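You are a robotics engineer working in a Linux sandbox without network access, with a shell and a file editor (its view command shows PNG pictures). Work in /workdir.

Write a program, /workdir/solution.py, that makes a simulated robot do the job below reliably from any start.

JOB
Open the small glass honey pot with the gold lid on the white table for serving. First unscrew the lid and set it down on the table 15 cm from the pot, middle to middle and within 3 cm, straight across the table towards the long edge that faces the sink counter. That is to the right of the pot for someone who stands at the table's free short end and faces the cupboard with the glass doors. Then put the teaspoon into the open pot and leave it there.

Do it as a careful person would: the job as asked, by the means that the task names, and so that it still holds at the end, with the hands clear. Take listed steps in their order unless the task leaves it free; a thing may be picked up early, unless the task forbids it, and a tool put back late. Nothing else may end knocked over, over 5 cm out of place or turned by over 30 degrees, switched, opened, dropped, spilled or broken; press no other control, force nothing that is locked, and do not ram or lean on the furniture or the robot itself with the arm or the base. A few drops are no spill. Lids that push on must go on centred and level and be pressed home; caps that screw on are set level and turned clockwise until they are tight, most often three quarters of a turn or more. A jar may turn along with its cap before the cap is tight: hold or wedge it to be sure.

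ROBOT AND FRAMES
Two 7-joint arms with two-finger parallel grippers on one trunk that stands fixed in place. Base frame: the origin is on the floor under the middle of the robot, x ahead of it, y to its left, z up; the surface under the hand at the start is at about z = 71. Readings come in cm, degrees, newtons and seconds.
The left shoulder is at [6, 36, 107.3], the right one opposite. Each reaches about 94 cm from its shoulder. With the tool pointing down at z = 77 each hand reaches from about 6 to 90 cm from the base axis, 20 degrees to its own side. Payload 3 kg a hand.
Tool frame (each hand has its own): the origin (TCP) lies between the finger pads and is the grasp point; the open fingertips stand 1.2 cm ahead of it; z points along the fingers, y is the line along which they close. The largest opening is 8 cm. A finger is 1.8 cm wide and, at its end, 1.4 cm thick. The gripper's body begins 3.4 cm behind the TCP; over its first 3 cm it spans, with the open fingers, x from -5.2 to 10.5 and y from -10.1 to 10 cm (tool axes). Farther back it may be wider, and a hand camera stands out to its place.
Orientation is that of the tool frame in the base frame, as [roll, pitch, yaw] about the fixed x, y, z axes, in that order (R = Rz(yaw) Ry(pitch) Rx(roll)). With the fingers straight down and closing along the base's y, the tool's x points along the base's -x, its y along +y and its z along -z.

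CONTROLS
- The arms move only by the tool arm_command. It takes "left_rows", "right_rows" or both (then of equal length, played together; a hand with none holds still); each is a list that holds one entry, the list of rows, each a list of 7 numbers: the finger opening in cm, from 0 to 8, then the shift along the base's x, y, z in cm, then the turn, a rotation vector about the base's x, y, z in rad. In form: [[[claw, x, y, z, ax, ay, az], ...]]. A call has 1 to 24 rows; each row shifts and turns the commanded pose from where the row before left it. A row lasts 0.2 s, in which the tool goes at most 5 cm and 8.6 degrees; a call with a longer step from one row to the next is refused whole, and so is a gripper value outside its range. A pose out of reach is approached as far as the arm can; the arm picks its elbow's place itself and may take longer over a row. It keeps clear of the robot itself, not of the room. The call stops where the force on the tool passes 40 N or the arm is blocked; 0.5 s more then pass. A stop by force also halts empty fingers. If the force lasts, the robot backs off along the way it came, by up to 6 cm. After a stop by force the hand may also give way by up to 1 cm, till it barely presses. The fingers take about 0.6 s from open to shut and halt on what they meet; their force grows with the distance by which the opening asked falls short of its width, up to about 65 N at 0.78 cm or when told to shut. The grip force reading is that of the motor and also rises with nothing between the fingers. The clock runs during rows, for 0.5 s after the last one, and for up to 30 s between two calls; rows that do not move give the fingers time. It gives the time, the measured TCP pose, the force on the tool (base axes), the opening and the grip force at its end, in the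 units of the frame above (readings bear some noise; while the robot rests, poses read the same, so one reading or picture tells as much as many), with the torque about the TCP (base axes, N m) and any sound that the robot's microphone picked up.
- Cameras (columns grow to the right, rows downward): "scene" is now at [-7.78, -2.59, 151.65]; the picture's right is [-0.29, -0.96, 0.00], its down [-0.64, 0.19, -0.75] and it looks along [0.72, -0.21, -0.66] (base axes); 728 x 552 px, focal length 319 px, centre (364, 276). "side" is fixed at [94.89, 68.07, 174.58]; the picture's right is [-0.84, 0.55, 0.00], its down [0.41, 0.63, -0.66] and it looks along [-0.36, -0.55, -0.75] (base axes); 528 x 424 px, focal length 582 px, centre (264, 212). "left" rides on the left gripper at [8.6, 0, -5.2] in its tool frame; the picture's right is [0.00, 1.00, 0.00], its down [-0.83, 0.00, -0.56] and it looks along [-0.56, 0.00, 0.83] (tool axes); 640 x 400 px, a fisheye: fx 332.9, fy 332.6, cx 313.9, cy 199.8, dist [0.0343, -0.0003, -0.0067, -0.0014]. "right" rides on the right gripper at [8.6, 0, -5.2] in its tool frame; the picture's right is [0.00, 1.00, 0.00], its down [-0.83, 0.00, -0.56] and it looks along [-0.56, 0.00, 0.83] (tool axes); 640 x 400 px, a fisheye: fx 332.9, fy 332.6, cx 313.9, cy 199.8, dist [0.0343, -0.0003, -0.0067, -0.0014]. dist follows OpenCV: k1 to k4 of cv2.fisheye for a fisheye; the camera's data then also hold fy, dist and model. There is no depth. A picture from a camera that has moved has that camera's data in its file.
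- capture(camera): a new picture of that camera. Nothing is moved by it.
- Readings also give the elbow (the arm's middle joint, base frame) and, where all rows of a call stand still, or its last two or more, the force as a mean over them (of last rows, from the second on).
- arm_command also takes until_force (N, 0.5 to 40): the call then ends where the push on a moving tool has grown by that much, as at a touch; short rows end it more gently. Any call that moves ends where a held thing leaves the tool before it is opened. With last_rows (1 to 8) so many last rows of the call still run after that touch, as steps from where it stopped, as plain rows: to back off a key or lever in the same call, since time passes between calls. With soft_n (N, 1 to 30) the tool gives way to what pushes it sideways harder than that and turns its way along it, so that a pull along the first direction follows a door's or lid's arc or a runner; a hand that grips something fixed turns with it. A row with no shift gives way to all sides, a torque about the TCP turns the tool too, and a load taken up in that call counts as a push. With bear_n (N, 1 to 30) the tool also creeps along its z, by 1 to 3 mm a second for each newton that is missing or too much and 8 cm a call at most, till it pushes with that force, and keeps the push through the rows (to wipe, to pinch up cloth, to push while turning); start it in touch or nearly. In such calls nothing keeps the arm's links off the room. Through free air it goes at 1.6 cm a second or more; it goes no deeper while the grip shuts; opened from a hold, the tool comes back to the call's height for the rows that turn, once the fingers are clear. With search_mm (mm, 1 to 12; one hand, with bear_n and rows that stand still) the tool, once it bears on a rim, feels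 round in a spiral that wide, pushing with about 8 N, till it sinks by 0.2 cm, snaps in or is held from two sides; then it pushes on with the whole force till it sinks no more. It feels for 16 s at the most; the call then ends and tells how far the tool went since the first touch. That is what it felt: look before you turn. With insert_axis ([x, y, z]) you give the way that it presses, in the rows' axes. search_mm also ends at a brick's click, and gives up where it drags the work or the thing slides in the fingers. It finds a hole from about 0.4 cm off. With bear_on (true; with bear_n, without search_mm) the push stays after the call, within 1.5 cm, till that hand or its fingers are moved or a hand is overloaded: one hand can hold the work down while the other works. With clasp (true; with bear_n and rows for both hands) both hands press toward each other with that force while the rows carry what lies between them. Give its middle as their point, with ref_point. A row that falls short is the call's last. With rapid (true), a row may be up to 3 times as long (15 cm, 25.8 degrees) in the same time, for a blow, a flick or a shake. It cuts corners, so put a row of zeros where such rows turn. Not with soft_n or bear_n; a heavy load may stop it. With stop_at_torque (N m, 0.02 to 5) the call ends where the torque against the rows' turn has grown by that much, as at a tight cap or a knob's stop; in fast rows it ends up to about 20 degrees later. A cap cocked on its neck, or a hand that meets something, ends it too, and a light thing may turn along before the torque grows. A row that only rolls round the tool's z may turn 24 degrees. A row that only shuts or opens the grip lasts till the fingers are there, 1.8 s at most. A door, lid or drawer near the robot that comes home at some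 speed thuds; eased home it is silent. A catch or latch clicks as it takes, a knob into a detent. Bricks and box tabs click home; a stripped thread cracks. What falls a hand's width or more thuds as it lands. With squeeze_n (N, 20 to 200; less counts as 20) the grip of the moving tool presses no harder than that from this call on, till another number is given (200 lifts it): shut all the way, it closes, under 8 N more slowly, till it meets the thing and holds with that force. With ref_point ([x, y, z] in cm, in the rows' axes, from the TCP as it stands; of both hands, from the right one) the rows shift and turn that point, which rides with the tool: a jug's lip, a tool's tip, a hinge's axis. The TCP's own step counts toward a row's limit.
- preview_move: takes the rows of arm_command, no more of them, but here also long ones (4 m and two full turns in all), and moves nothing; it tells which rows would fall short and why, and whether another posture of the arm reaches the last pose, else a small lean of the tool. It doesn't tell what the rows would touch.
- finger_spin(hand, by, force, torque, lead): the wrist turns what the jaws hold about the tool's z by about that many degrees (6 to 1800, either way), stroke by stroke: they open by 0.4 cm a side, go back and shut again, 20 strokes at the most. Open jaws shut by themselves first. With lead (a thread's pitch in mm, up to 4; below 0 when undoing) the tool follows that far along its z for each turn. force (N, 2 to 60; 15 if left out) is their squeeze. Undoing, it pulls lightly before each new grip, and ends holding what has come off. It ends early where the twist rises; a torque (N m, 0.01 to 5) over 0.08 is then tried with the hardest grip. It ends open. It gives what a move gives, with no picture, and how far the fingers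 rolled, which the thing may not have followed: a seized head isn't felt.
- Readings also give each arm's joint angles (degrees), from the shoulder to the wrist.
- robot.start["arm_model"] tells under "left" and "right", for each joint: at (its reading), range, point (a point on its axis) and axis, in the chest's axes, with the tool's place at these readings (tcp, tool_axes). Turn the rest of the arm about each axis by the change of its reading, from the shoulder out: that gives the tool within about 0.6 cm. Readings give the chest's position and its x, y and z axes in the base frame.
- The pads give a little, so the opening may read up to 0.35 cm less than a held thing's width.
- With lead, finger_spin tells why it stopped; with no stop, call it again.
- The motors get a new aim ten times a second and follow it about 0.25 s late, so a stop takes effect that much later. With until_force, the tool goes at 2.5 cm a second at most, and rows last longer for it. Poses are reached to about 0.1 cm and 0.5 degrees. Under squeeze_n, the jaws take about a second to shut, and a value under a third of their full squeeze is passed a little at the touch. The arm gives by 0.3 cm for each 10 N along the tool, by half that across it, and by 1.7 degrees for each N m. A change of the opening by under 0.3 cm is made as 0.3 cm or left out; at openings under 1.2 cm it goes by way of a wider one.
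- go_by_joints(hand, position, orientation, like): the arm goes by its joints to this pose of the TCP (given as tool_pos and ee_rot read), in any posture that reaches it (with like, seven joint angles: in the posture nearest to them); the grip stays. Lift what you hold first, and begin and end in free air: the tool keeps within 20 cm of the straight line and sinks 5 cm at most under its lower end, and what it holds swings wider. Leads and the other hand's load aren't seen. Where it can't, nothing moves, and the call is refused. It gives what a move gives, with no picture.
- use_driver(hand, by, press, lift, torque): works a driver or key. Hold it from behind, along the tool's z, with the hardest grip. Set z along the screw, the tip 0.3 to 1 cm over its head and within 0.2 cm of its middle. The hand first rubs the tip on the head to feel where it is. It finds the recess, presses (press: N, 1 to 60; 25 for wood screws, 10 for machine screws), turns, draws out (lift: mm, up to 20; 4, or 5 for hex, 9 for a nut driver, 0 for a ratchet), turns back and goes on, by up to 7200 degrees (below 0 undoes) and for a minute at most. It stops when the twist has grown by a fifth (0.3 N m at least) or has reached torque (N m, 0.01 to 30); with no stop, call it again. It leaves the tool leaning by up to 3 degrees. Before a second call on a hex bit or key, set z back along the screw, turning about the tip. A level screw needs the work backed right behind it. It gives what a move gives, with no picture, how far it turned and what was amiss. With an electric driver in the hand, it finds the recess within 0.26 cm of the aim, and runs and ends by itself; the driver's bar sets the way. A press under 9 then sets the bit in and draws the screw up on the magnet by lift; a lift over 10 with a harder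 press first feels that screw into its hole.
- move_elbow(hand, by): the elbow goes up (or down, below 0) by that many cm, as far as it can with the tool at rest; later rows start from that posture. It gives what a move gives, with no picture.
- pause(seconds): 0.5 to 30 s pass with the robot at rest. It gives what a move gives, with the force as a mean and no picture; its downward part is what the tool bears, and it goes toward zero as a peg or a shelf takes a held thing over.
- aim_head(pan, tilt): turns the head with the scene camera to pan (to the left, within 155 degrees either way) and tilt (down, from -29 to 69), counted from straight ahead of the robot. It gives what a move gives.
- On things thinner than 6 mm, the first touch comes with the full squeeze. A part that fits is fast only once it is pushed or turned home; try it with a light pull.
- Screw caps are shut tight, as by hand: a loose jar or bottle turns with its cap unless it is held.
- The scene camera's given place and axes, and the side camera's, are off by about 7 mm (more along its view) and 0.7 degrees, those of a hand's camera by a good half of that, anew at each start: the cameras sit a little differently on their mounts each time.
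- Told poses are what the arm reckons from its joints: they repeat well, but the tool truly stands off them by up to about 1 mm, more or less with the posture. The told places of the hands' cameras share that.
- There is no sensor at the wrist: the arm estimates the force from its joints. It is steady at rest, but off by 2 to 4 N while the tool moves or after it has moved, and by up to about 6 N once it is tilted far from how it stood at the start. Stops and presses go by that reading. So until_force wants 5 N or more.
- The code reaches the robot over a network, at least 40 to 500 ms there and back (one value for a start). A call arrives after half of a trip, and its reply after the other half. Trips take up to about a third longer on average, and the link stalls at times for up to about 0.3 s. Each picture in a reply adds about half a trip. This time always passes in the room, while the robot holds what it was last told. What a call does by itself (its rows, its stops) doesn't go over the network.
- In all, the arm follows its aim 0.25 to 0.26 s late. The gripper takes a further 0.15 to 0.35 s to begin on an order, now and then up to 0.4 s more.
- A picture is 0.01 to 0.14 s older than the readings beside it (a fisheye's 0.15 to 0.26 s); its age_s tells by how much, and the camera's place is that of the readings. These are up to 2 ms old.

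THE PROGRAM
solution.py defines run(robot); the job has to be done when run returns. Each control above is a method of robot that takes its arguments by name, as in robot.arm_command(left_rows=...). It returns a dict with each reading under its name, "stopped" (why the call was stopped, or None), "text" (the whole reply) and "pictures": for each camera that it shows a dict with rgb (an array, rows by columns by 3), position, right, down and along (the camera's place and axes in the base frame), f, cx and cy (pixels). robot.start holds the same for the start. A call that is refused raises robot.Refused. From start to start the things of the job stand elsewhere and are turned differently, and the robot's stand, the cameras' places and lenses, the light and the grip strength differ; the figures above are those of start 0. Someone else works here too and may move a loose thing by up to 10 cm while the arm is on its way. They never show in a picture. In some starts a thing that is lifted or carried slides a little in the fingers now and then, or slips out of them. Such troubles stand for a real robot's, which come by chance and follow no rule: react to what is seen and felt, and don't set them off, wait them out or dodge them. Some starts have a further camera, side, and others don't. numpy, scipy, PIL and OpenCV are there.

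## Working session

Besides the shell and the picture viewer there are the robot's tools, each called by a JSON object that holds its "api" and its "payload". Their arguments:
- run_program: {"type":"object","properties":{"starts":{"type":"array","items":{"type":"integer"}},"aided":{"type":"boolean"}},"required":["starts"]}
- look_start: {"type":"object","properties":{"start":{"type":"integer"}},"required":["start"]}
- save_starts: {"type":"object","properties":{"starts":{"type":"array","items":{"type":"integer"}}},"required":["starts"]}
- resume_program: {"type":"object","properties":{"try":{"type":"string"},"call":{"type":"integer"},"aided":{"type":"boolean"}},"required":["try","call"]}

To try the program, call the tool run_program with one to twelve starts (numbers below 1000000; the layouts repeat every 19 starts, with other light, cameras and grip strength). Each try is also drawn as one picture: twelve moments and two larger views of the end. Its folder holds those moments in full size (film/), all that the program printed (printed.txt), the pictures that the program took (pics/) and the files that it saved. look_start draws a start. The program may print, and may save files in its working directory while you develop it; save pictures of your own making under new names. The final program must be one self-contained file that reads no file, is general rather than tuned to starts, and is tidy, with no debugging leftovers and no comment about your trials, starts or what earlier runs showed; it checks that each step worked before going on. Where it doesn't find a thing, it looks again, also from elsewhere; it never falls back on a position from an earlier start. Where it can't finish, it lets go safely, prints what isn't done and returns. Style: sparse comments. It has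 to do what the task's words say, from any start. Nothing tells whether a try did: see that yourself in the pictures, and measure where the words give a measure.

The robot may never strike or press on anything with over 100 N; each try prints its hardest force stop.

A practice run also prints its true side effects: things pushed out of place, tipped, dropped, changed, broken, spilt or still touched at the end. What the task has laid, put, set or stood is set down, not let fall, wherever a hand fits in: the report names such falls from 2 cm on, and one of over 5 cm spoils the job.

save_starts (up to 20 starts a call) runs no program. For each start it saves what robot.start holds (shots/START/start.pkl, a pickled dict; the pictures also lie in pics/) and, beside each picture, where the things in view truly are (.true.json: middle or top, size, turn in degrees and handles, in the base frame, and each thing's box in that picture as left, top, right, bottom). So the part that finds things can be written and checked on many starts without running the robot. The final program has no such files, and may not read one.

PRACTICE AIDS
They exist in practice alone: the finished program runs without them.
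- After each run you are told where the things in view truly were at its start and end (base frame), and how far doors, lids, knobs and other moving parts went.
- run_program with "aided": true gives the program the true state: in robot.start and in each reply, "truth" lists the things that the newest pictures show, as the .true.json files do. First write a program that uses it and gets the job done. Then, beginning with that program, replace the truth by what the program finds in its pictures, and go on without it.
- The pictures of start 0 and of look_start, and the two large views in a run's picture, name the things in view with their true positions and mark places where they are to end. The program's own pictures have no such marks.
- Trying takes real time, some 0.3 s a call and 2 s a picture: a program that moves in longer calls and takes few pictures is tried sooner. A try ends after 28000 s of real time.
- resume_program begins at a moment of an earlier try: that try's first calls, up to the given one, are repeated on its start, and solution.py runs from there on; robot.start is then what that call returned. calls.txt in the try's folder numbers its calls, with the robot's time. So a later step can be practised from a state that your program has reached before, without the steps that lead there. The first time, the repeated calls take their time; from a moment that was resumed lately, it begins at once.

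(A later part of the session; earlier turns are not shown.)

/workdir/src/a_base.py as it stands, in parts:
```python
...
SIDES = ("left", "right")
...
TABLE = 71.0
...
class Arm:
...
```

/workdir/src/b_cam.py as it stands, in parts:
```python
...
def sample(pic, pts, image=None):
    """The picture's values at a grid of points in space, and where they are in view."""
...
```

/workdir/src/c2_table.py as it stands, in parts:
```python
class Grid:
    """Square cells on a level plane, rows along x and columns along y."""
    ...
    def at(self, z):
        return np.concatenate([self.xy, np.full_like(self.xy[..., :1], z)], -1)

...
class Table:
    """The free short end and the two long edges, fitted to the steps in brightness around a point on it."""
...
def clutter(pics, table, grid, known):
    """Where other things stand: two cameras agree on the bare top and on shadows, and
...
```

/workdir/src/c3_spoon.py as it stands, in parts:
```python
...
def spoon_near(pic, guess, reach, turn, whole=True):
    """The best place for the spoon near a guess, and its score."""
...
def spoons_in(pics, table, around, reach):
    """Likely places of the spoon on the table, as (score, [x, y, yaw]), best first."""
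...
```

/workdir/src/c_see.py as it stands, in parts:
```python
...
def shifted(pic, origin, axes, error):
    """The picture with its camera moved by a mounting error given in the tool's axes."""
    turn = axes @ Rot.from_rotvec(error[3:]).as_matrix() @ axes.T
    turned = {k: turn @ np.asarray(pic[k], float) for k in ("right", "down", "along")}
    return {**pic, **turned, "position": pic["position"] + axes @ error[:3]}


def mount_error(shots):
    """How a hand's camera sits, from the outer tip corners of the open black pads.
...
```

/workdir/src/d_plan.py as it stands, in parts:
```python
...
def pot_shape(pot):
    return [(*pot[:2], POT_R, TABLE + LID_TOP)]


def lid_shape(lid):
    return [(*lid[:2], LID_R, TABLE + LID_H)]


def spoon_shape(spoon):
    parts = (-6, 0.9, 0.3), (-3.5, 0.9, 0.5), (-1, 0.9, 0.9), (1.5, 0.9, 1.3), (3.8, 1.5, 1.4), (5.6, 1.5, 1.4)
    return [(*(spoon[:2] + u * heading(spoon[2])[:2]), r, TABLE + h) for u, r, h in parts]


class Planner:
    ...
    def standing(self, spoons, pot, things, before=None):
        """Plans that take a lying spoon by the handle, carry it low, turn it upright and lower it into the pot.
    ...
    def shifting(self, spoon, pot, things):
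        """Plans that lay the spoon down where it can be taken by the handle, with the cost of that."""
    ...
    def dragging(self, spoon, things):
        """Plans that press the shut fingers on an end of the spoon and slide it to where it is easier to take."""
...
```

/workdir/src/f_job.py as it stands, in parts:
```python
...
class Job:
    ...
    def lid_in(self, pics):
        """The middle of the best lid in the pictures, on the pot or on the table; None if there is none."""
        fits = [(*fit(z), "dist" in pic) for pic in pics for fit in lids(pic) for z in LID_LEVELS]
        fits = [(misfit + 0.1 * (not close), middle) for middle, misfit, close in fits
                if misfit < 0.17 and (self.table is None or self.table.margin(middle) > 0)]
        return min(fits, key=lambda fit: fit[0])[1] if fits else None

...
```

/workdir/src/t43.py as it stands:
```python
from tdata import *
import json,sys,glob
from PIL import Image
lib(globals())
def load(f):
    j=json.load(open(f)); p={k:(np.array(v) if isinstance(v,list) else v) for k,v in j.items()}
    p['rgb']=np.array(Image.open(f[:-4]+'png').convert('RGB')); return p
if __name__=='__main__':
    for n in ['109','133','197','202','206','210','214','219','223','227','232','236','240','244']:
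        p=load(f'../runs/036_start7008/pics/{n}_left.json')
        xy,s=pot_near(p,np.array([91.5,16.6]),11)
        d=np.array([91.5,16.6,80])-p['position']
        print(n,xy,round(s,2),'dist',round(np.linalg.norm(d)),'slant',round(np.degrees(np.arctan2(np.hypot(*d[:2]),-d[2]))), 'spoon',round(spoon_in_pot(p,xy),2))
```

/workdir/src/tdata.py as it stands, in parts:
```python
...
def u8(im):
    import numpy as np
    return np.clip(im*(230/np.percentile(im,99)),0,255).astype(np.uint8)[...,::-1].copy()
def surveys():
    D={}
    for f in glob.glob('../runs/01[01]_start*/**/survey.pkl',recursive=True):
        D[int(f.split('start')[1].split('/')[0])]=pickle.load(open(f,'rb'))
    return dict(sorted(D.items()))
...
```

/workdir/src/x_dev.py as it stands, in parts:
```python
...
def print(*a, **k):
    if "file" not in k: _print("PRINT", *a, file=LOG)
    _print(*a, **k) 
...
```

View /workdir/runs/040_start8008/film.png

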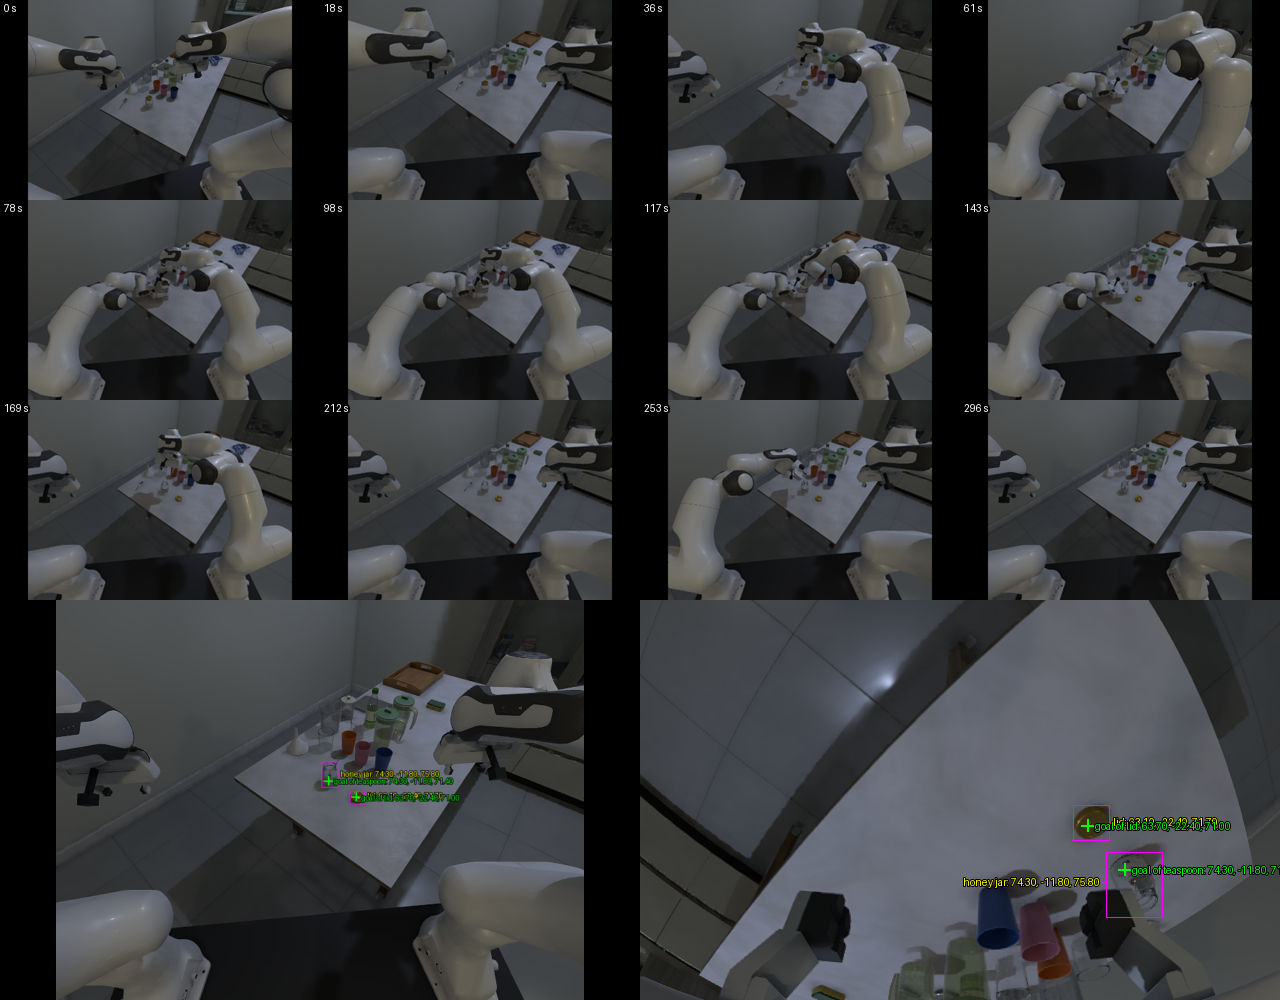

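{"api": "run_program", "payload": {"starts": [8013,8014,8015,8016,8017,8018,8019,8034,8053,8021,8028,8030]}}

```text
start 8013: the program ran to its end; ended at 723 s after 370 calls; force stops 0; side effects: none; picture: runs/041_start8013/film.png
truly, at the start (base frame, cm): honey jar middle [72.1, -3.7, 75.8], turned -135.0 degrees; lid middle [72.1, -3.7, 80.2], turned -135.0 degrees; teaspoon middle [82.7, 1.6, 71.7], turned 125.0 degrees; honey jar top [72.1, -3.7, 71.4], turned -135.0 degrees
truly, at the end (base frame, cm): honey jar middle [72.1, -3.7, 75.8], turned -135.0 degrees; lid middle [61.4, -14.0, 71.7], turned 104.0 degrees; work table top [122.7, -42.8, 71.0], turned -135.0 degrees; teaspoon middle [71.2, -2.3, 78.2], turned -52.0 degrees; honey jar top [72.1, -3.7, 71.4], turned -135.0 degrees
Looking again: the teaspoon is not where it lay
Looking again: no safe way to get there
Looking again: no safe way to get there
Looking again: no safe way to get there
Looking again: no safe way to get there
Looking again: no safe way to get there
Looking again: no safe way to get there
Looking again: no safe way to get there
Looking again: no safe way to get there
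Looking again: no safe way to get there
Looking again: no safe way to get there
Looking again: no safe way to get there
Looking again: no safe way to get there
Looking again: no safe way to get there
Not done: putting the teaspoon into the pot

start 8014: the program ran to its end; ended at 228 s after 142 calls; force stops 0; side effects: none; picture: runs/041_start8014/film.png
truly, at the start (base frame, cm): honey jar middle [70.6, -0.2, 75.8], turned -135.0 degrees; lid middle [70.6, -0.2, 80.2], turned -135.0 degrees; teaspoon middle [92.4, -17.3, 71.7], turned 19.0 degrees; honey jar top [70.6, -0.2, 71.4], turned -135.0 degrees
truly, at the end (base frame, cm): honey jar middle [70.7, -0.2, 75.8], turned -135.0 degrees; lid middle [60.2, -11.0, 71.7], turned 163.0 degrees; teaspoon middle [71.6, 1.0, 78.2], turned -118.0 degrees; honey jar top [70.7, -0.2, 71.4], turned -135.0 degrees
Done.

start 8015: the program ran to its end; ended at 276 s after 157 calls; force stops 0; side effects: none; picture: runs/041_start8015/film.png
truly, at the start (base frame, cm): honey jar middle [90.4, 16.4, 75.8], turned -135.0 degrees; lid middle [90.4, 16.4, 80.2], turned -135.0 degrees; work table top [122.7, -42.8, 71.0], turned -135.0 degrees; teaspoon middle [70.4, 11.4, 71.7], turned 76.0 degrees; honey jar top [90.4, 16.4, 71.4], turned -135.0 degrees
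truly, at the end (base frame, cm): honey jar middle [90.5, 16.5, 75.8], turned -135.0 degrees; lid middle [79.8, 6.0, 71.7], turned -163.0 degrees; work table top [122.7, -42.8, 71.0], turned -135.0 degrees; teaspoon middle [91.3, 15.2, 78.2], turned 120.0 degrees; honey jar top [90.5, 16.5, 71.4], turned -135.0 degrees
Done.

start 8016: the program ran to its end; ended at 343 s after 228 calls; force stops 0; side effects: none; picture: runs/041_start8016/film.png
truly, at the start (base frame, cm): honey jar middle [64.9, 1.7, 75.8], turned -90.0 degrees; lid middle [64.9, 1.7, 80.2], turned -90.0 degrees; work table top [122.0, -18.5, 71.0], turned -90.0 degrees; teaspoon middle [76.7, 4.1, 71.7], turned 77.0 degrees; honey jar top [64.9, 1.7, 71.4], turned -90.0 degrees
truly, at the end (base frame, cm): honey jar middle [64.8, 1.7, 75.8], turned -90.0 degrees; lid middle [64.1, -13.1, 71.7], turned -162.0 degrees; work table top [122.0, -18.5, 71.0], turned -90.0 degrees; teaspoon middle [64.3, 3.2, 78.3], turned -64.0 degrees; honey jar top [64.8, 1.7, 71.4], turned -90.0 degrees
Looking again: stopped in row 7 (left hand): the held thing left the tool; the commanded pose is now the measured one
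Looking again: stopped in row 6 (right hand): the held thing left the tool; the commanded pose is now the measured one
Done.

start 8017: the program ran to its end; ended at 260 s after 138 calls; force stops 0; side effects: none; picture: runs/041_start8017/film.png
truly, at the start (base frame, cm): honey jar middle [62.1, -1.4, 75.8], turned -90.0 degrees; lid middle [62.1, -1.4, 80.2], turned -90.0 degrees; work table top [127.0, -13.5, 71.0], turned -90.0 degrees; teaspoon middle [57.4, 12.7, 71.7], turned -12.0 degrees; honey jar top [62.1, -1.4, 71.4], turned -90.0 degrees; plastic cup middle [88.7, -24.0, 76.0], turned -50.0 degrees; funnel middle [77.7, 7.0, 77.2], turned 0.0 degrees; plastic cup middle [90.7, -34.0, 76.0], turned -90.0 degrees; plastic cup middle [91.7, -14.0, 76.0], turned -10.0 degrees; tumbler middle [87.7, -3.0, 75.6], turned -90.0 degrees
truly, at the end (base frame, cm): honey jar middle [62.0, -1.0, 75.8], turned -88.0 degrees; lid middle [62.2, -16.3, 71.7], turned 148.0 degrees; work table top [127.0, -13.5, 71.0], turned -90.0 degrees; teaspoon middle [61.1, -2.1, 78.2], turned 51.0 degrees; honey jar top [62.0, -1.0, 71.4], turned -88.0 degrees
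Done.

start 8018: the program ran to its end; ended at 274 s after 178 calls; force stops 0; side effects: none; picture: runs/041_start8018/film.png
truly, at the start (base frame, cm): honey jar middle [60.2, 8.1, 75.8], turned -135.0 degrees; lid middle [60.2, 8.1, 80.2], turned -135.0 degrees; work table top [119.2, -39.2, 71.0], turned -135.0 degrees; teaspoon middle [77.6, 2.8, 71.7], turned 83.0 degrees; honey jar top [60.2, 8.1, 71.4], turned -135.0 degrees; plastic cup middle [82.0, -31.0, 76.0], turned -135.0 degrees
truly, at the end (base frame, cm): honey jar middle [60.3, 8.1, 75.8], turned -135.0 degrees; lid middle [49.5, -2.6, 71.7], turned 165.0 degrees; work table top [119.2, -39.2, 71.0], turned -135.0 degrees; teaspoon middle [60.1, 6.5, 78.2], turned 69.0 degrees; honey jar top [60.3, 8.1, 71.4], turned -135.0 degrees
Looking again: stopped in row 2 (right hand): the held thing left the tool; the commanded pose is now the measured one
Looking again: the teaspoon is not where it lay
Done.

start 8019: the program ran to its end; ended at 340 s after 173 calls; force stops 0; side effects: none; picture: runs/041_start8019/film.png
truly, at the start (base frame, cm): honey jar middle [69.0, 0.4, 75.8], turned -135.0 degrees; lid middle [69.0, 0.4, 80.2], turned -135.0 degrees; work table top [126.2, -46.3, 71.0], turned -135.0 degrees; teaspoon middle [83.4, 13.3, 71.7], turned 81.0 degrees; honey jar top [69.0, 0.4, 71.4], turned -135.0 degrees
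truly, at the end (base frame, cm): honey jar middle [69.0, 0.4, 75.8], turned -135.0 degrees; lid middle [58.5, -10.2, 71.7], turned 105.0 degrees; work table top [126.2, -46.3, 71.0], turned -135.0 degrees; teaspoon middle [68.2, -0.8, 78.2], turned 67.0 degrees; honey jar top [69.0, 0.4, 71.4], turned -135.0 degrees
Done.

start 8034: the program ran to its end; ended at 284 s after 170 calls; force stops 0; side effects: none; picture: runs/041_start8034/film.png
truly, at the start (base frame, cm): honey jar middle [90.4, 16.4, 75.8], turned -135.0 degrees; lid middle [90.4, 16.4, 80.2], turned -135.0 degrees; teaspoon middle [70.4, 11.4, 71.7], turned 76.0 degrees; honey jar top [90.4, 16.4, 71.4], turned -135.0 degrees
truly, at the end (base frame, cm): honey jar middle [90.6, 16.4, 75.8], turned -135.0 degrees; lid middle [79.9, 5.9, 71.7], turned -158.0 degrees; work table top [122.7, -42.8, 71.0], turned -135.0 degrees; teaspoon middle [91.6, 15.1, 78.3], turned 120.0 degrees; honey jar top [90.6, 16.4, 71.4], turned -135.0 degrees
Done.

start 8053: the program ran to its end; ended at 377 s after 230 calls; force stops 0; side effects: none; picture: runs/041_start8053/film.png
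truly, at the start (base frame, cm): honey jar middle [90.4, 16.4, 75.8], turned -135.0 degrees; lid middle [90.4, 16.4, 80.2], turned -135.0 degrees; work table top [122.7, -42.8, 71.0], turned -135.0 degrees; teaspoon middle [70.4, 11.4, 71.7], turned 76.0 degrees; honey jar top [90.4, 16.4, 71.4], turned -135.0 degrees
truly, at the end (base frame, cm): honey jar middle [91.7, 16.8, 75.8], turned -116.0 degrees; lid middle [81.3, 6.2, 71.7], turned 124.0 degrees; work table top [122.7, -42.8, 71.0], turned -135.0 degrees; teaspoon middle [92.4, 15.5, 78.2], turned 121.0 degrees; honey jar top [91.7, 16.8, 71.4], turned -116.0 degrees
Looking again: stopped in row 6 (left hand): the held thing left the tool; the commanded pose is now the measured one
Done.

start 8021: the program ran to its end; ended at 265 s after 163 calls; force stops 0; side effects: none; picture: runs/041_start8021/film.png
truly, at the start (base frame, cm): honey jar middle [81.2, 11.8, 75.8], turned -135.0 degrees; lid middle [81.2, 11.8, 80.2], turned -135.0 degrees; work table top [122.7, -42.8, 71.0], turned -135.0 degrees; teaspoon middle [91.0, 26.8, 71.7], turned -47.0 degrees; honey jar top [81.2, 11.8, 71.4], turned -135.0 degrees; plastic cup middle [80.8, -29.8, 76.0], turned -135.0 degrees; plastic cup middle [86.4, -21.4, 76.0], turned -95.0 degrees; plastic cup middle [95.6, -16.4, 76.0], turned -55.0 degrees
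truly, at the end (base frame, cm): honey jar middle [81.3, 11.7, 75.8], turned -136.0 degrees; lid middle [70.9, 1.0, 71.7], turned 165.0 degrees; work table top [122.7, -42.8, 71.0], turned -135.0 degrees; teaspoon middle [82.4, 13.0, 78.3], turned -129.0 degrees; honey jar top [81.3, 11.7, 71.4], turned -136.0 degrees
Done.

start 8028: the program ran to its end; ended at 415 s after 248 calls; force stops 0; side effects: none; picture: runs/041_start8028/film.png
truly, at the start (base frame, cm): honey jar middle [85.5, 5.7, 75.8], turned -135.0 degrees; lid middle [85.5, 5.7, 80.2], turned -135.0 degrees; work table top [126.2, -46.3, 71.0], turned -135.0 degrees; teaspoon middle [89.4, -6.3, 71.7], turned 172.0 degrees; honey jar top [85.5, 5.7, 71.4], turned -135.0 degrees
truly, at the end (base frame, cm): honey jar middle [85.6, 5.8, 75.8], turned -135.0 degrees; lid middle [75.1, -4.5, 71.7], turned 152.0 degrees; work table top [126.2, -46.3, 71.0], turned -135.0 degrees; teaspoon middle [87.2, 6.1, 78.2], turned 168.0 degrees; honey jar top [85.6, 5.8, 71.4], turned -135.0 degrees
Looking again: stopped in row 9 (right hand): the held thing left the tool; the commanded pose is now the measured one
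Looking again: stopped in row 1 (right hand): the held thing left the tool; the commanded pose is now the measured one
Done.

start 8030: the program ran to its end; ended at 313 s after 195 calls; force stops 0; side effects: none; picture: runs/041_start8030/film.png
truly, at the start (base frame, cm): honey jar middle [74.9, 24.1, 75.8], turned -135.0 degrees; lid middle [74.9, 24.1, 80.2], turned -135.0 degrees; work table top [122.7, -42.8, 71.0], turned -135.0 degrees; teaspoon middle [87.7, 18.8, 71.7], turned -58.0 degrees; honey jar top [74.9, 24.1, 71.4], turned -135.0 degrees
truly, at the end (base frame, cm): honey jar middle [75.0, 24.1, 75.8], turned -135.0 degrees; lid middle [64.1, 13.3, 71.7], turned 166.0 degrees; work table top [122.7, -42.8, 71.0], turned -135.0 degrees; teaspoon middle [74.1, 22.9, 78.2], turned 61.0 degrees; honey jar top [75.0, 24.1, 71.4], turned -135.0 degrees
Done.
```

View /workdir/runs/041_start8013/film.png

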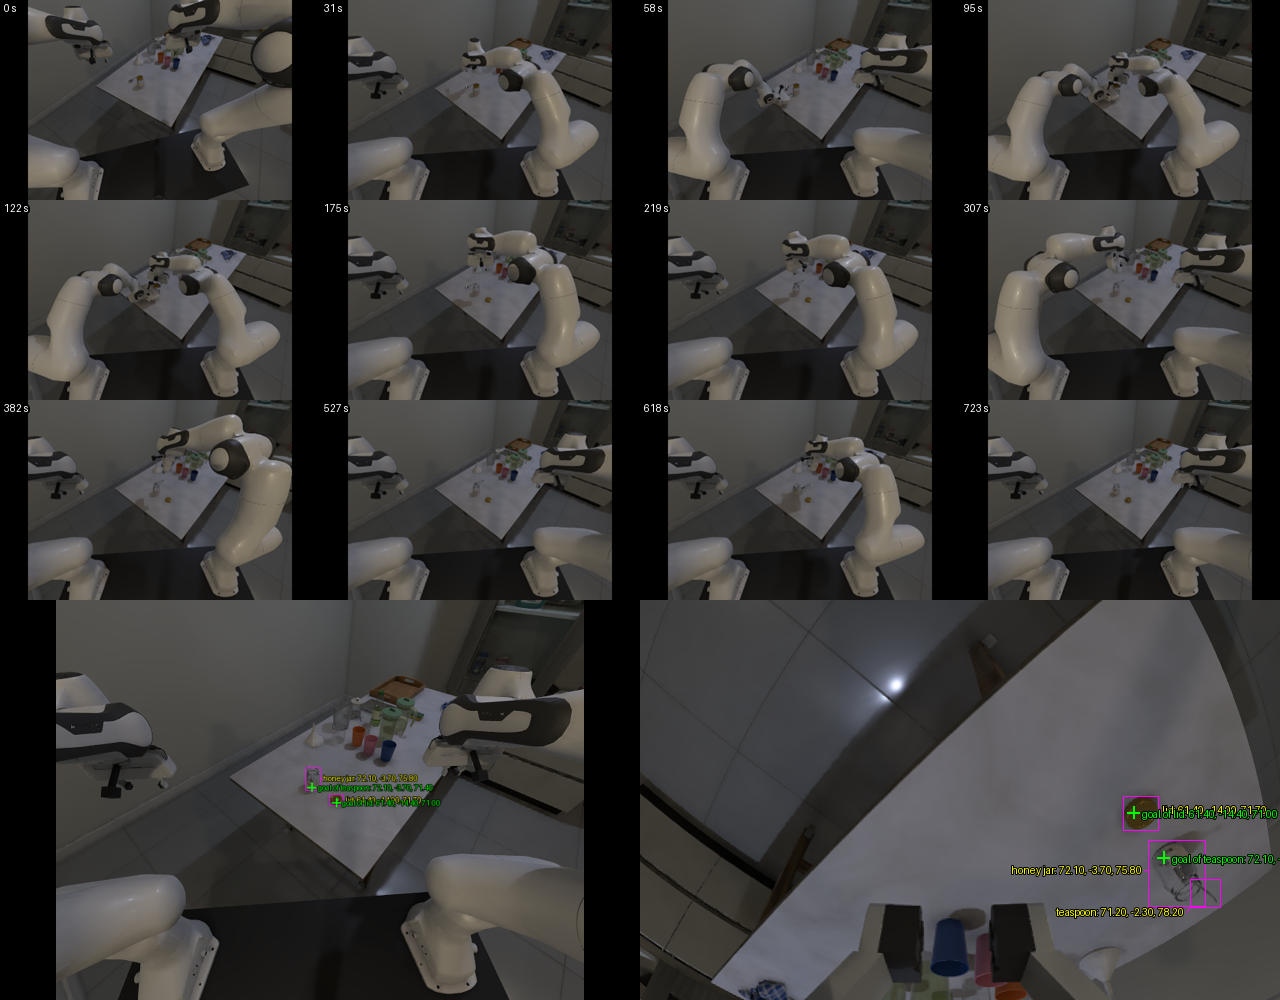

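```bash
cd /workdir/runs/041_start8013 && ls pics/*.png | xargs -n1 basename | tr '\n' ' '; echo; sed -n 80,370p calls.txt | awk '{printf "%s:%d:%s ", $1,$2,substr($4,1,2)}'
```

```text
000_left.png 000_right.png 000_scene.png 000_side.png 007_left.png 008_right.png 010_scene.png 017_right.png 025_right.png 034_left.png 036_left.png 039_left.png 048_right.png 108_right.png 116_right.png 125_left.png 127_left.png 136_right.png 145_left.png 153_right.png 160_right.png 167_right.png 173_right.png 181_left.png 189_right.png 196_right.png 203_left.png 211_right.png 219_left.png 226_right.png 233_right.png 240_left.png 248_right.png 255_right.png 261_right.png 268_left.png 276_right.png 283_right.png 289_right.png 296_left.png 304_right.png 310_right.png 318_left.png 325_right.png 333_left.png 341_right.png 343_right.png 355_right.png 361_right.png 369_right.png 371_right.png 388_right.png 394_right.png 402_right.png 404_right.png 412_right.png 415_right.png 
80:169:go 81:170:pr 82:171:ar 83:172:ar 84:173:ca 85:175:ar 86:176:ar 87:182:go 88:182:pr 89:184:ar 90:184:ca 91:189:ar 92:190:ar 93:195:go 94:198:go 95:199:pr 96:201:ar 97:203:ar 98:203:ca 99:205:ar 100:206:ca 101:207:ar 102:210:ar 103:213:go 104:217:go 105:217:pr 106:218:ar 107:219:ca 108:220:ar 109:222:ar 110:226:go 111:231:go 112:231:pr 113:233:ar 114:235:ar 115:235:ca 116:238:ar 117:240:ar 118:245:go 119:249:go 120:249:pr 121:250:ar 122:251:ca 123:253:ar 124:254:ar 125:261:go 126:261:pr 127:263:ar 128:263:ca 129:266:ar 130:269:ar 131:274:go 132:275:pr 133:276:ar 134:277:ca 135:278:ar 136:280:ar 137:284:go 138:284:pr 139:286:ar 140:287:ca 141:290:ar 142:293:ar 143:298:go 144:301:go 145:302:pr 146:303:ar 147:303:ca 148:305:ar 149:306:ar 150:310:go 151:314:go 152:314:pr 153:316:ar 154:317:ca 155:320:ar 156:322:ar 157:324:go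 158:324:pr 159:325:ar 160:326:ca 161:328:ar 162:329:ar 163:332:go 164:336:go 165:336:pr 166:338:ar 167:338:ca 168:342:ar 169:343:ar 170:347:go 171:350:go 172:351:pr 173:352:ar 174:353:ca 175:355:ar 176:356:ar 177:359:go 178:363:go 179:363:pr 180:364:ar 181:365:ca 182:368:ar 183:370:ar 184:373:go 185:377:go 186:377:pr 187:378:ar 188:379:ca 189:381:ar 190:382:ar 191:386:go 192:386:pr 193:388:ar 194:388:ca 195:391:ar 196:393:ar 197:396:go 198:399:go 199:400:pr 200:401:ar 201:402:ca 202:403:ar 203:405:ar 204:409:go 205:412:go 206:412:pr 207:414:ar 208:414:ca 209:417:ar 210:419:ar 211:423:go 212:424:pr 213:425:ar 214:425:ca 215:427:ar 216:428:ar 217:430:go 218:431:pr 219:432:ar 220:433:ca 221:436:ar 222:438:ar 223:440:go 224:445:go 225:446:pr 226:447:ar 227:448:ca 228:449:ar 229:451:ar 230:456:go 231:461:go 232:461:pr 233:463:ar 234:463:ca 235:467:ar 236:469:ar 237:471:go 238:471:pr 239:473:ar 240:473:ca 241:475:ar 242:476:ar 243:478:go 244:479:pr 245:481:ar 246:481:ca 247:484:ar 248:486:ar 249:491:go 250:494:go 251:494:pr 252:496:ar 253:496:ca 254:498:ar 255:499:ar 256:503:go 257:506:go 258:507:pr 259:508:ar 260:509:ca 261:512:ar 262:513:ar 263:517:go 264:518:pr 265:519:ar 266:519:ca 267:521:ar 268:523:ar 269:526:go 270:530:go 271:531:pr 272:532:ar 273:532:ca 274:536:ar 275:537:ar 276:541:go 277:545:go 278:546:pr 279:547:ar 280:547:ca 281:549:ar 282:551:ar 283:555:go 284:559:go 285:559:pr 286:561:ar 287:561:ca 288:565:ar 289:566:ar 290:570:go 291:574:go 292:574:pr 293:576:ar 294:578:ar 295:579:ca 296:581:ar 297:581:ca 298:583:ar 299:585:ar 300:588:ar 301:592:ar 302:594:ar 303:596:ar 304:599:go 305:600:pr 306:602:ar 307:603:ar 308:603:ca 309:605:ar 310:607:ar 311:609:go 312:610:pr 313:612:ar 314:613:ca 315:618:ar 316:620:ar 317:625:go 318:626:pr 319:628:ar 320:630:ar 321:631:ca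 322:632:ar 323:633:ca 324:634:ar 325:638:ar 326:640:ar 327:641:ar 328:643:ar 329:647:ar 330:649:ar 331:653:ar 332:654:ar 333:655:ar 334:658:ar 335:660:go 336:661:pr 337:662:ar 338:664:ar 339:664:ca 340:666:ar 341:667:ar 342:670:go 343:670:pr 344:673:ar 345:673:ca 346:677:ar 347:679:ar 348:684:go 349:685:pr 350:686:ar 351:689:ar 352:689:ca 353:691:ar 354:691:ca 355:693:ar 356:696:ar 357:698:ar 358:699:ar 359:700:ar 360:703:ar 361:705:ar 362:705:ca 363:707:ar 364:710:ar 365:710:ca 366:714:ar 367:715:ar 368:716:ar 369:718:ar 370:722:go 
```

```bash
cd /workdir/runs/041_start8013/pics && python - <<'E'
from PIL import Image
ns=['008_right','116_right','145_left','160_right','343_right','361_right']
W=Image.new('RGB',(1920,800))
for i,n in enumerate(ns): W.paste(Image.open(f'{n}.png'),(640*(i%3),400*(i//3)))
W.save('/tmp/m8013.png')
E
cd /workdir/src; cat t36.py t41.py
```

```text
import os
os.environ['OMP_NUM_THREADS']='1'; os.environ['OPENBLAS_NUM_THREADS']='1'
from tdata import *
import sys,time
from multiprocessing import Pool
lib(globals())
D=surveys()
cache=pickle.load(open('/tmp/tc.pkl','rb'))
mode=sys.argv[1]
def one(a):
    s,k=a; d=D[s]; rng=np.random.default_rng(s*100+k)
    pot=np.array(d['truth']['honey jar']['centre']); sp=d['truth']['teaspoon']; sp=np.array([*sp['centre'][:2],sp['yaw']])
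    grid=Grid([20,-70],[140,60],.5)
    T=Table.__new__(Table); T.__dict__.update(cache[s][0])
    P=Planner({h:Arm(d['start'],h) for h in SIDES},T,grid,cache[s][1])
    if mode=='j':
        pot=pot+np.append(rng.normal(0,.5,2),0); sp=sp+rng.normal(0,[.5,.5,2])
    goal=pot+15*T.right
    th=pot_shape(pot)+lid_shape(goal)
    if mode=='r':
        for _ in range(1000):
            c=sp[:2]+(pot[:2]-sp[:2])*rng.uniform(0,1)+rng.normal(0,5,2); q=np.array([*c,rng.uniform(-180,180)])
            pts=np.array(spoon_shape(q))
            if T.margin(pts[:,:2]).min()>1 and P.room(pts[:,:2]).min()>0 and all((gap(pts,t)-pts[:,2]-t[2]).min()>0.2 for t in th): break
        sp=q
    A=P.standing(sp[None],pot,th)
    B=[] if A and A[0].cost<5 else P.shifting(sp,pot,th)
    c=min([p.cost for p in A+B]+[99])
    return s,k,c,np.round(sp,1).tolist(),round(float(gap(sp,pot)),1),round(float(gap(sp,goal)),1)
jobs=[(s,k) for s in D for k in range(int(sys.argv[2]))]
with Pool(int(os.environ.get('N',4))) as pool: R=pool.map(one,jobs,1)
for s in D:
    print(s%19,[round(float(r[2]),1) for r in R if r[0]==s])
bad=[r for r in R if r[2]>=20]
print(len(bad),'of',len(R))
for r in bad: print(r)
import os
os.environ['OMP_NUM_THREADS']='1'; os.environ['OPENBLAS_NUM_THREADS']='1'
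from tdata import *
import sys,time
from multiprocessing import Pool
lib(globals())
D=surveys()
cache=pickle.load(open('/tmp/tc.pkl','rb'))
cases=[(39,[72.3,3.1,149]),(39,[73.16,3.67,145]),(39,[74.7,4.1,144.8]),(41,[89.7,15.8,-11.8]),(41,[91.0,20.3,-95.2]),(41,[82.7,18,-173.3]),(41,[90.1,12.1,81]),(41,[92,15.9,171.9]),(48,[94.4,.7,-91.4]),(48,[93.4,-1.7,36]),(48,[90.3,3.4,-105.2]),(50,[92.1,10.3,-81.2]),(55,[83.5,-.3,80.7]),(56,[64.6,5.2,-163.5])]
def pushed(sp,a,b):
    ax=heading(sp[2])[:2]; u=(a-sp[:2])@ax; tail=sp[:2]+(4.3 if u<0 else -6.5)*ax; L=np.linalg.norm(tail-a)
    for t in np.linspace(0,1,40):
        p=a+(b-a)*t; tail=p+unit(tail-p)*L
    ax=unit(tail-b)*(1 if u<0 else -1)
    return np.append(b-u*ax,bearing(ax))
def one(c):
    s,sp=c; d=D[s]; sp=np.array(sp,float)
    pot=np.array(d['truth']['honey jar']['centre'])
    grid=Grid([20,-70],[140,60],.5)
    T=Table.__new__(Table); T.__dict__.update(cache[s][0])
    P=Planner({h:Arm(d['start'],h) for h in SIDES},T,grid,cache[s][1])
    th=pot_shape(pot)+lid_shape(pot+15*T.right); msg=f'{s} pot {pot[:2]}'
    for k in range(4):
        A=P.standing(sp[None],pot,th); B=P.shifting(sp,pot,th); R=P.dragging(sp,th)
        c=min([p.cost for p in A+B]+[99]); r=R[0].cost if R else 99
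        msg+=f'\n   {sp} grasp {c:.1f} rake {r:.1f}'
        if c<=r or r>=20: break
        p=R[0].path; tip=lambda q:(q[:3]+axes_of(q)[:,2]*.9)[:2]
        msg+=f' {R[0].side} {p[2]} -> {p[3,:2]}'
        sp=pushed(sp,tip(p[2]),tip(p[3]))
    return msg
with Pool(2) as pool: print('\n'.join(pool.map(one,cases,1)))
```

View /tmp/m8013.png

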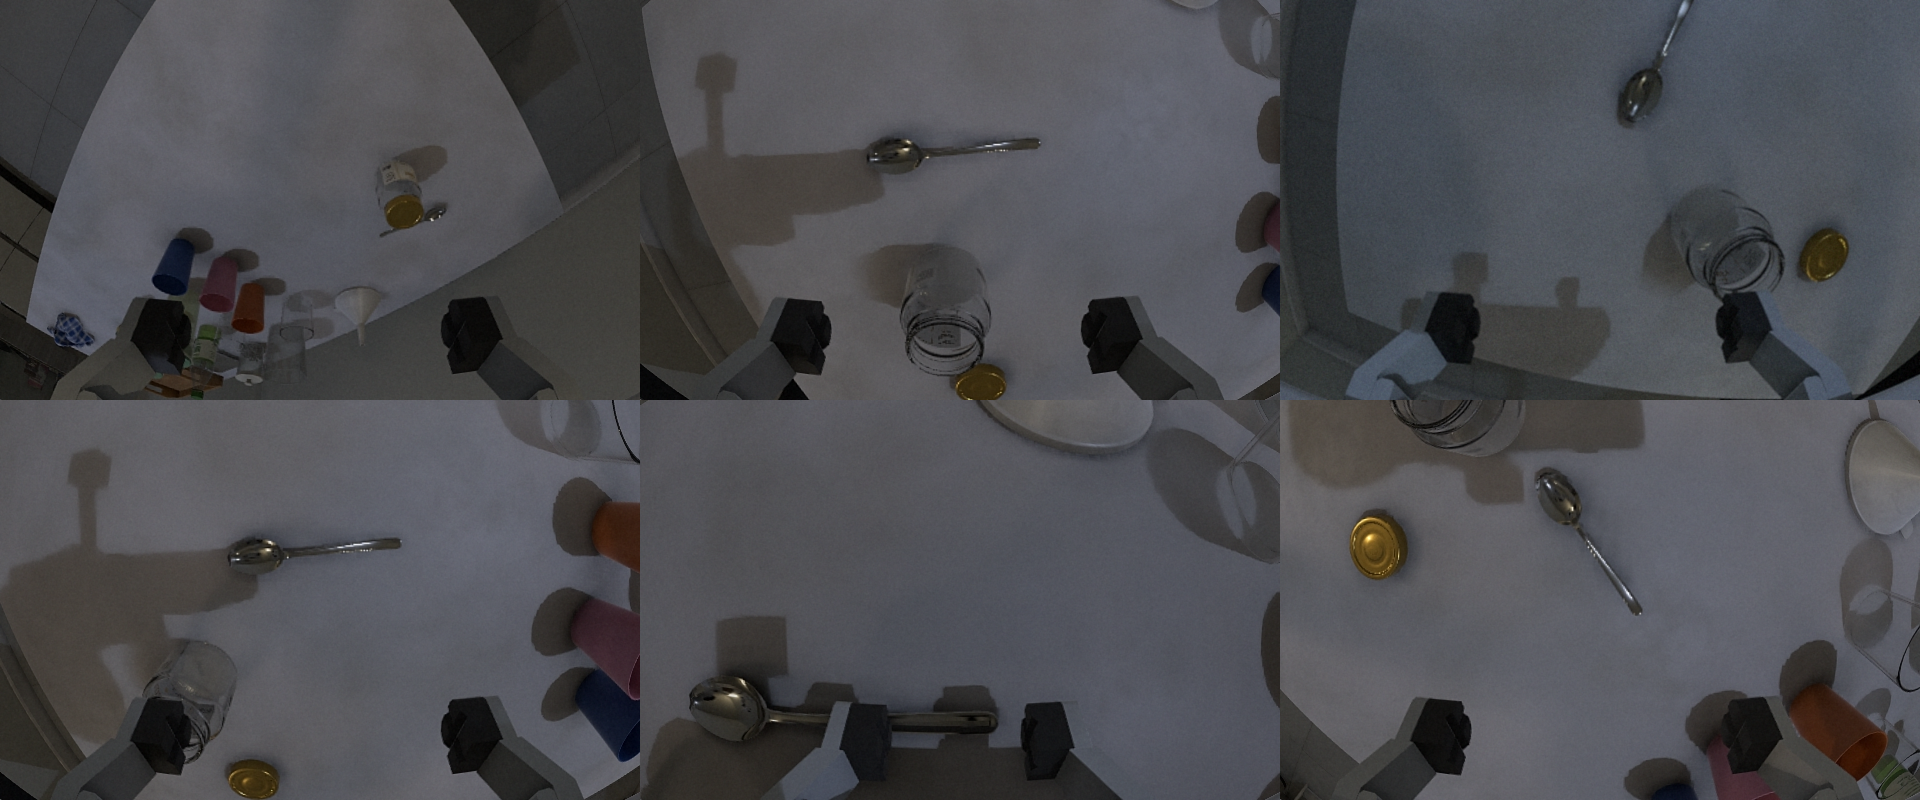

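```bash
cd /workdir/src && cat > t45.py <<'E'
from t43 import *
import sys
def frame_of(p):
    C=np.array([[0,1,0],[-0.829,0,-0.559],[-0.559,0,0.829]])
    R=Rot.from_matrix(np.stack([p['right'],p['down'],p['along']],1)@C).as_matrix()
    return p['position']-R@[8.6,0,-5.2],R
def scene_of(run,spoon=None):
    fs=sorted(glob.glob(f'../runs/{run}/pics/*.json'))
    mount={};pics=[]
    for h in SIDES:
        own=[load(f) for f in fs if f.endswith(h+'.json')][:2]
        e=mount_error([(p,*frame_of(p)) for p in own]); mount[h]=np.zeros(6) if e is None else e
        pics.append(shifted(own[1],*frame_of(own[1]),mount[h]))
    pics.append([load(f) for f in fs if f.endswith('scene.json')][1])
    J=Job.__new__(Job); J.table=None
    lid=J.lid_in(pics); T=Table(pics,lid)
    get=lambda n:(lambda p:shifted(p,*frame_of(p),mount[n.split('_')[1]]))(load(f'../runs/{run}/pics/{n}.json'))
    return pics,lid,T,get
def spoon_of(pic,T,hint):
    return max((spoon_near(pic,s,.6,6) for _,s in spoons_in([pic],T,hint,18)[:4]),key=lambda f:f[1])
if __name__=='__main__':
    pics,lid,T,get=scene_of('041_start8013')
    s0,_=spoon_of(get('017_right'),T,(82,2)); s1,sc=spoon_of(get('160_right'),T,(88,2)); print(lid,s0,s1,sc)
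    grid=Grid([20,-70],[140,60],.5)
    taken=clutter(pics[:2],T,grid,pot_shape(lid)+spoon_shape(s0))
    start=next(iter(surveys().values()))['start']
    pickle.dump((T.__dict__,taken,lid,s1),open('/tmp/c8013.pkl','wb'))
    P=Planner({h:Arm(start,h) for h in SIDES},T,grid,taken)
    th=pot_shape(lid)+lid_shape(lid+15*T.right)
    for name,L in (('stand',P.standing(s1[None],lid,th)),('shift',P.shifting(s1,lid,th)),('drag',P.dragging(s1,th))):
        print(name,[round(float(p.cost),1) for p in L[:5]], L[0].side if L else '', L[0].path[2] if L else '')
    v,_=sample(pics[1],grid.at(TABLE)); im=u8(v); im[taken]=im[taken]*.5+[0,0,127]
    for x,y,r,_ in spoon_shape(s1)+th: cv2.circle(im,(int((y+70)*2),int((x-20)*2)),int(r*2),(0,255,0),1)
    cv2.imwrite('/tmp/m.png',cv2.resize(im[::-1,::-1],None,fx=3,fy=3,interpolation=0))
E
python t45.py
```

```text
[71.58 -3.76 80.22] [ 82.87   1.64 124.  ] [ 87.47  -7.06 125.  ] 0.6234598810459301
stand []  
shift []  
drag [46.5, 58.5, 59.4, 59.7] right [ 84.88  -3.8   72.47 425.    48.  ]
```

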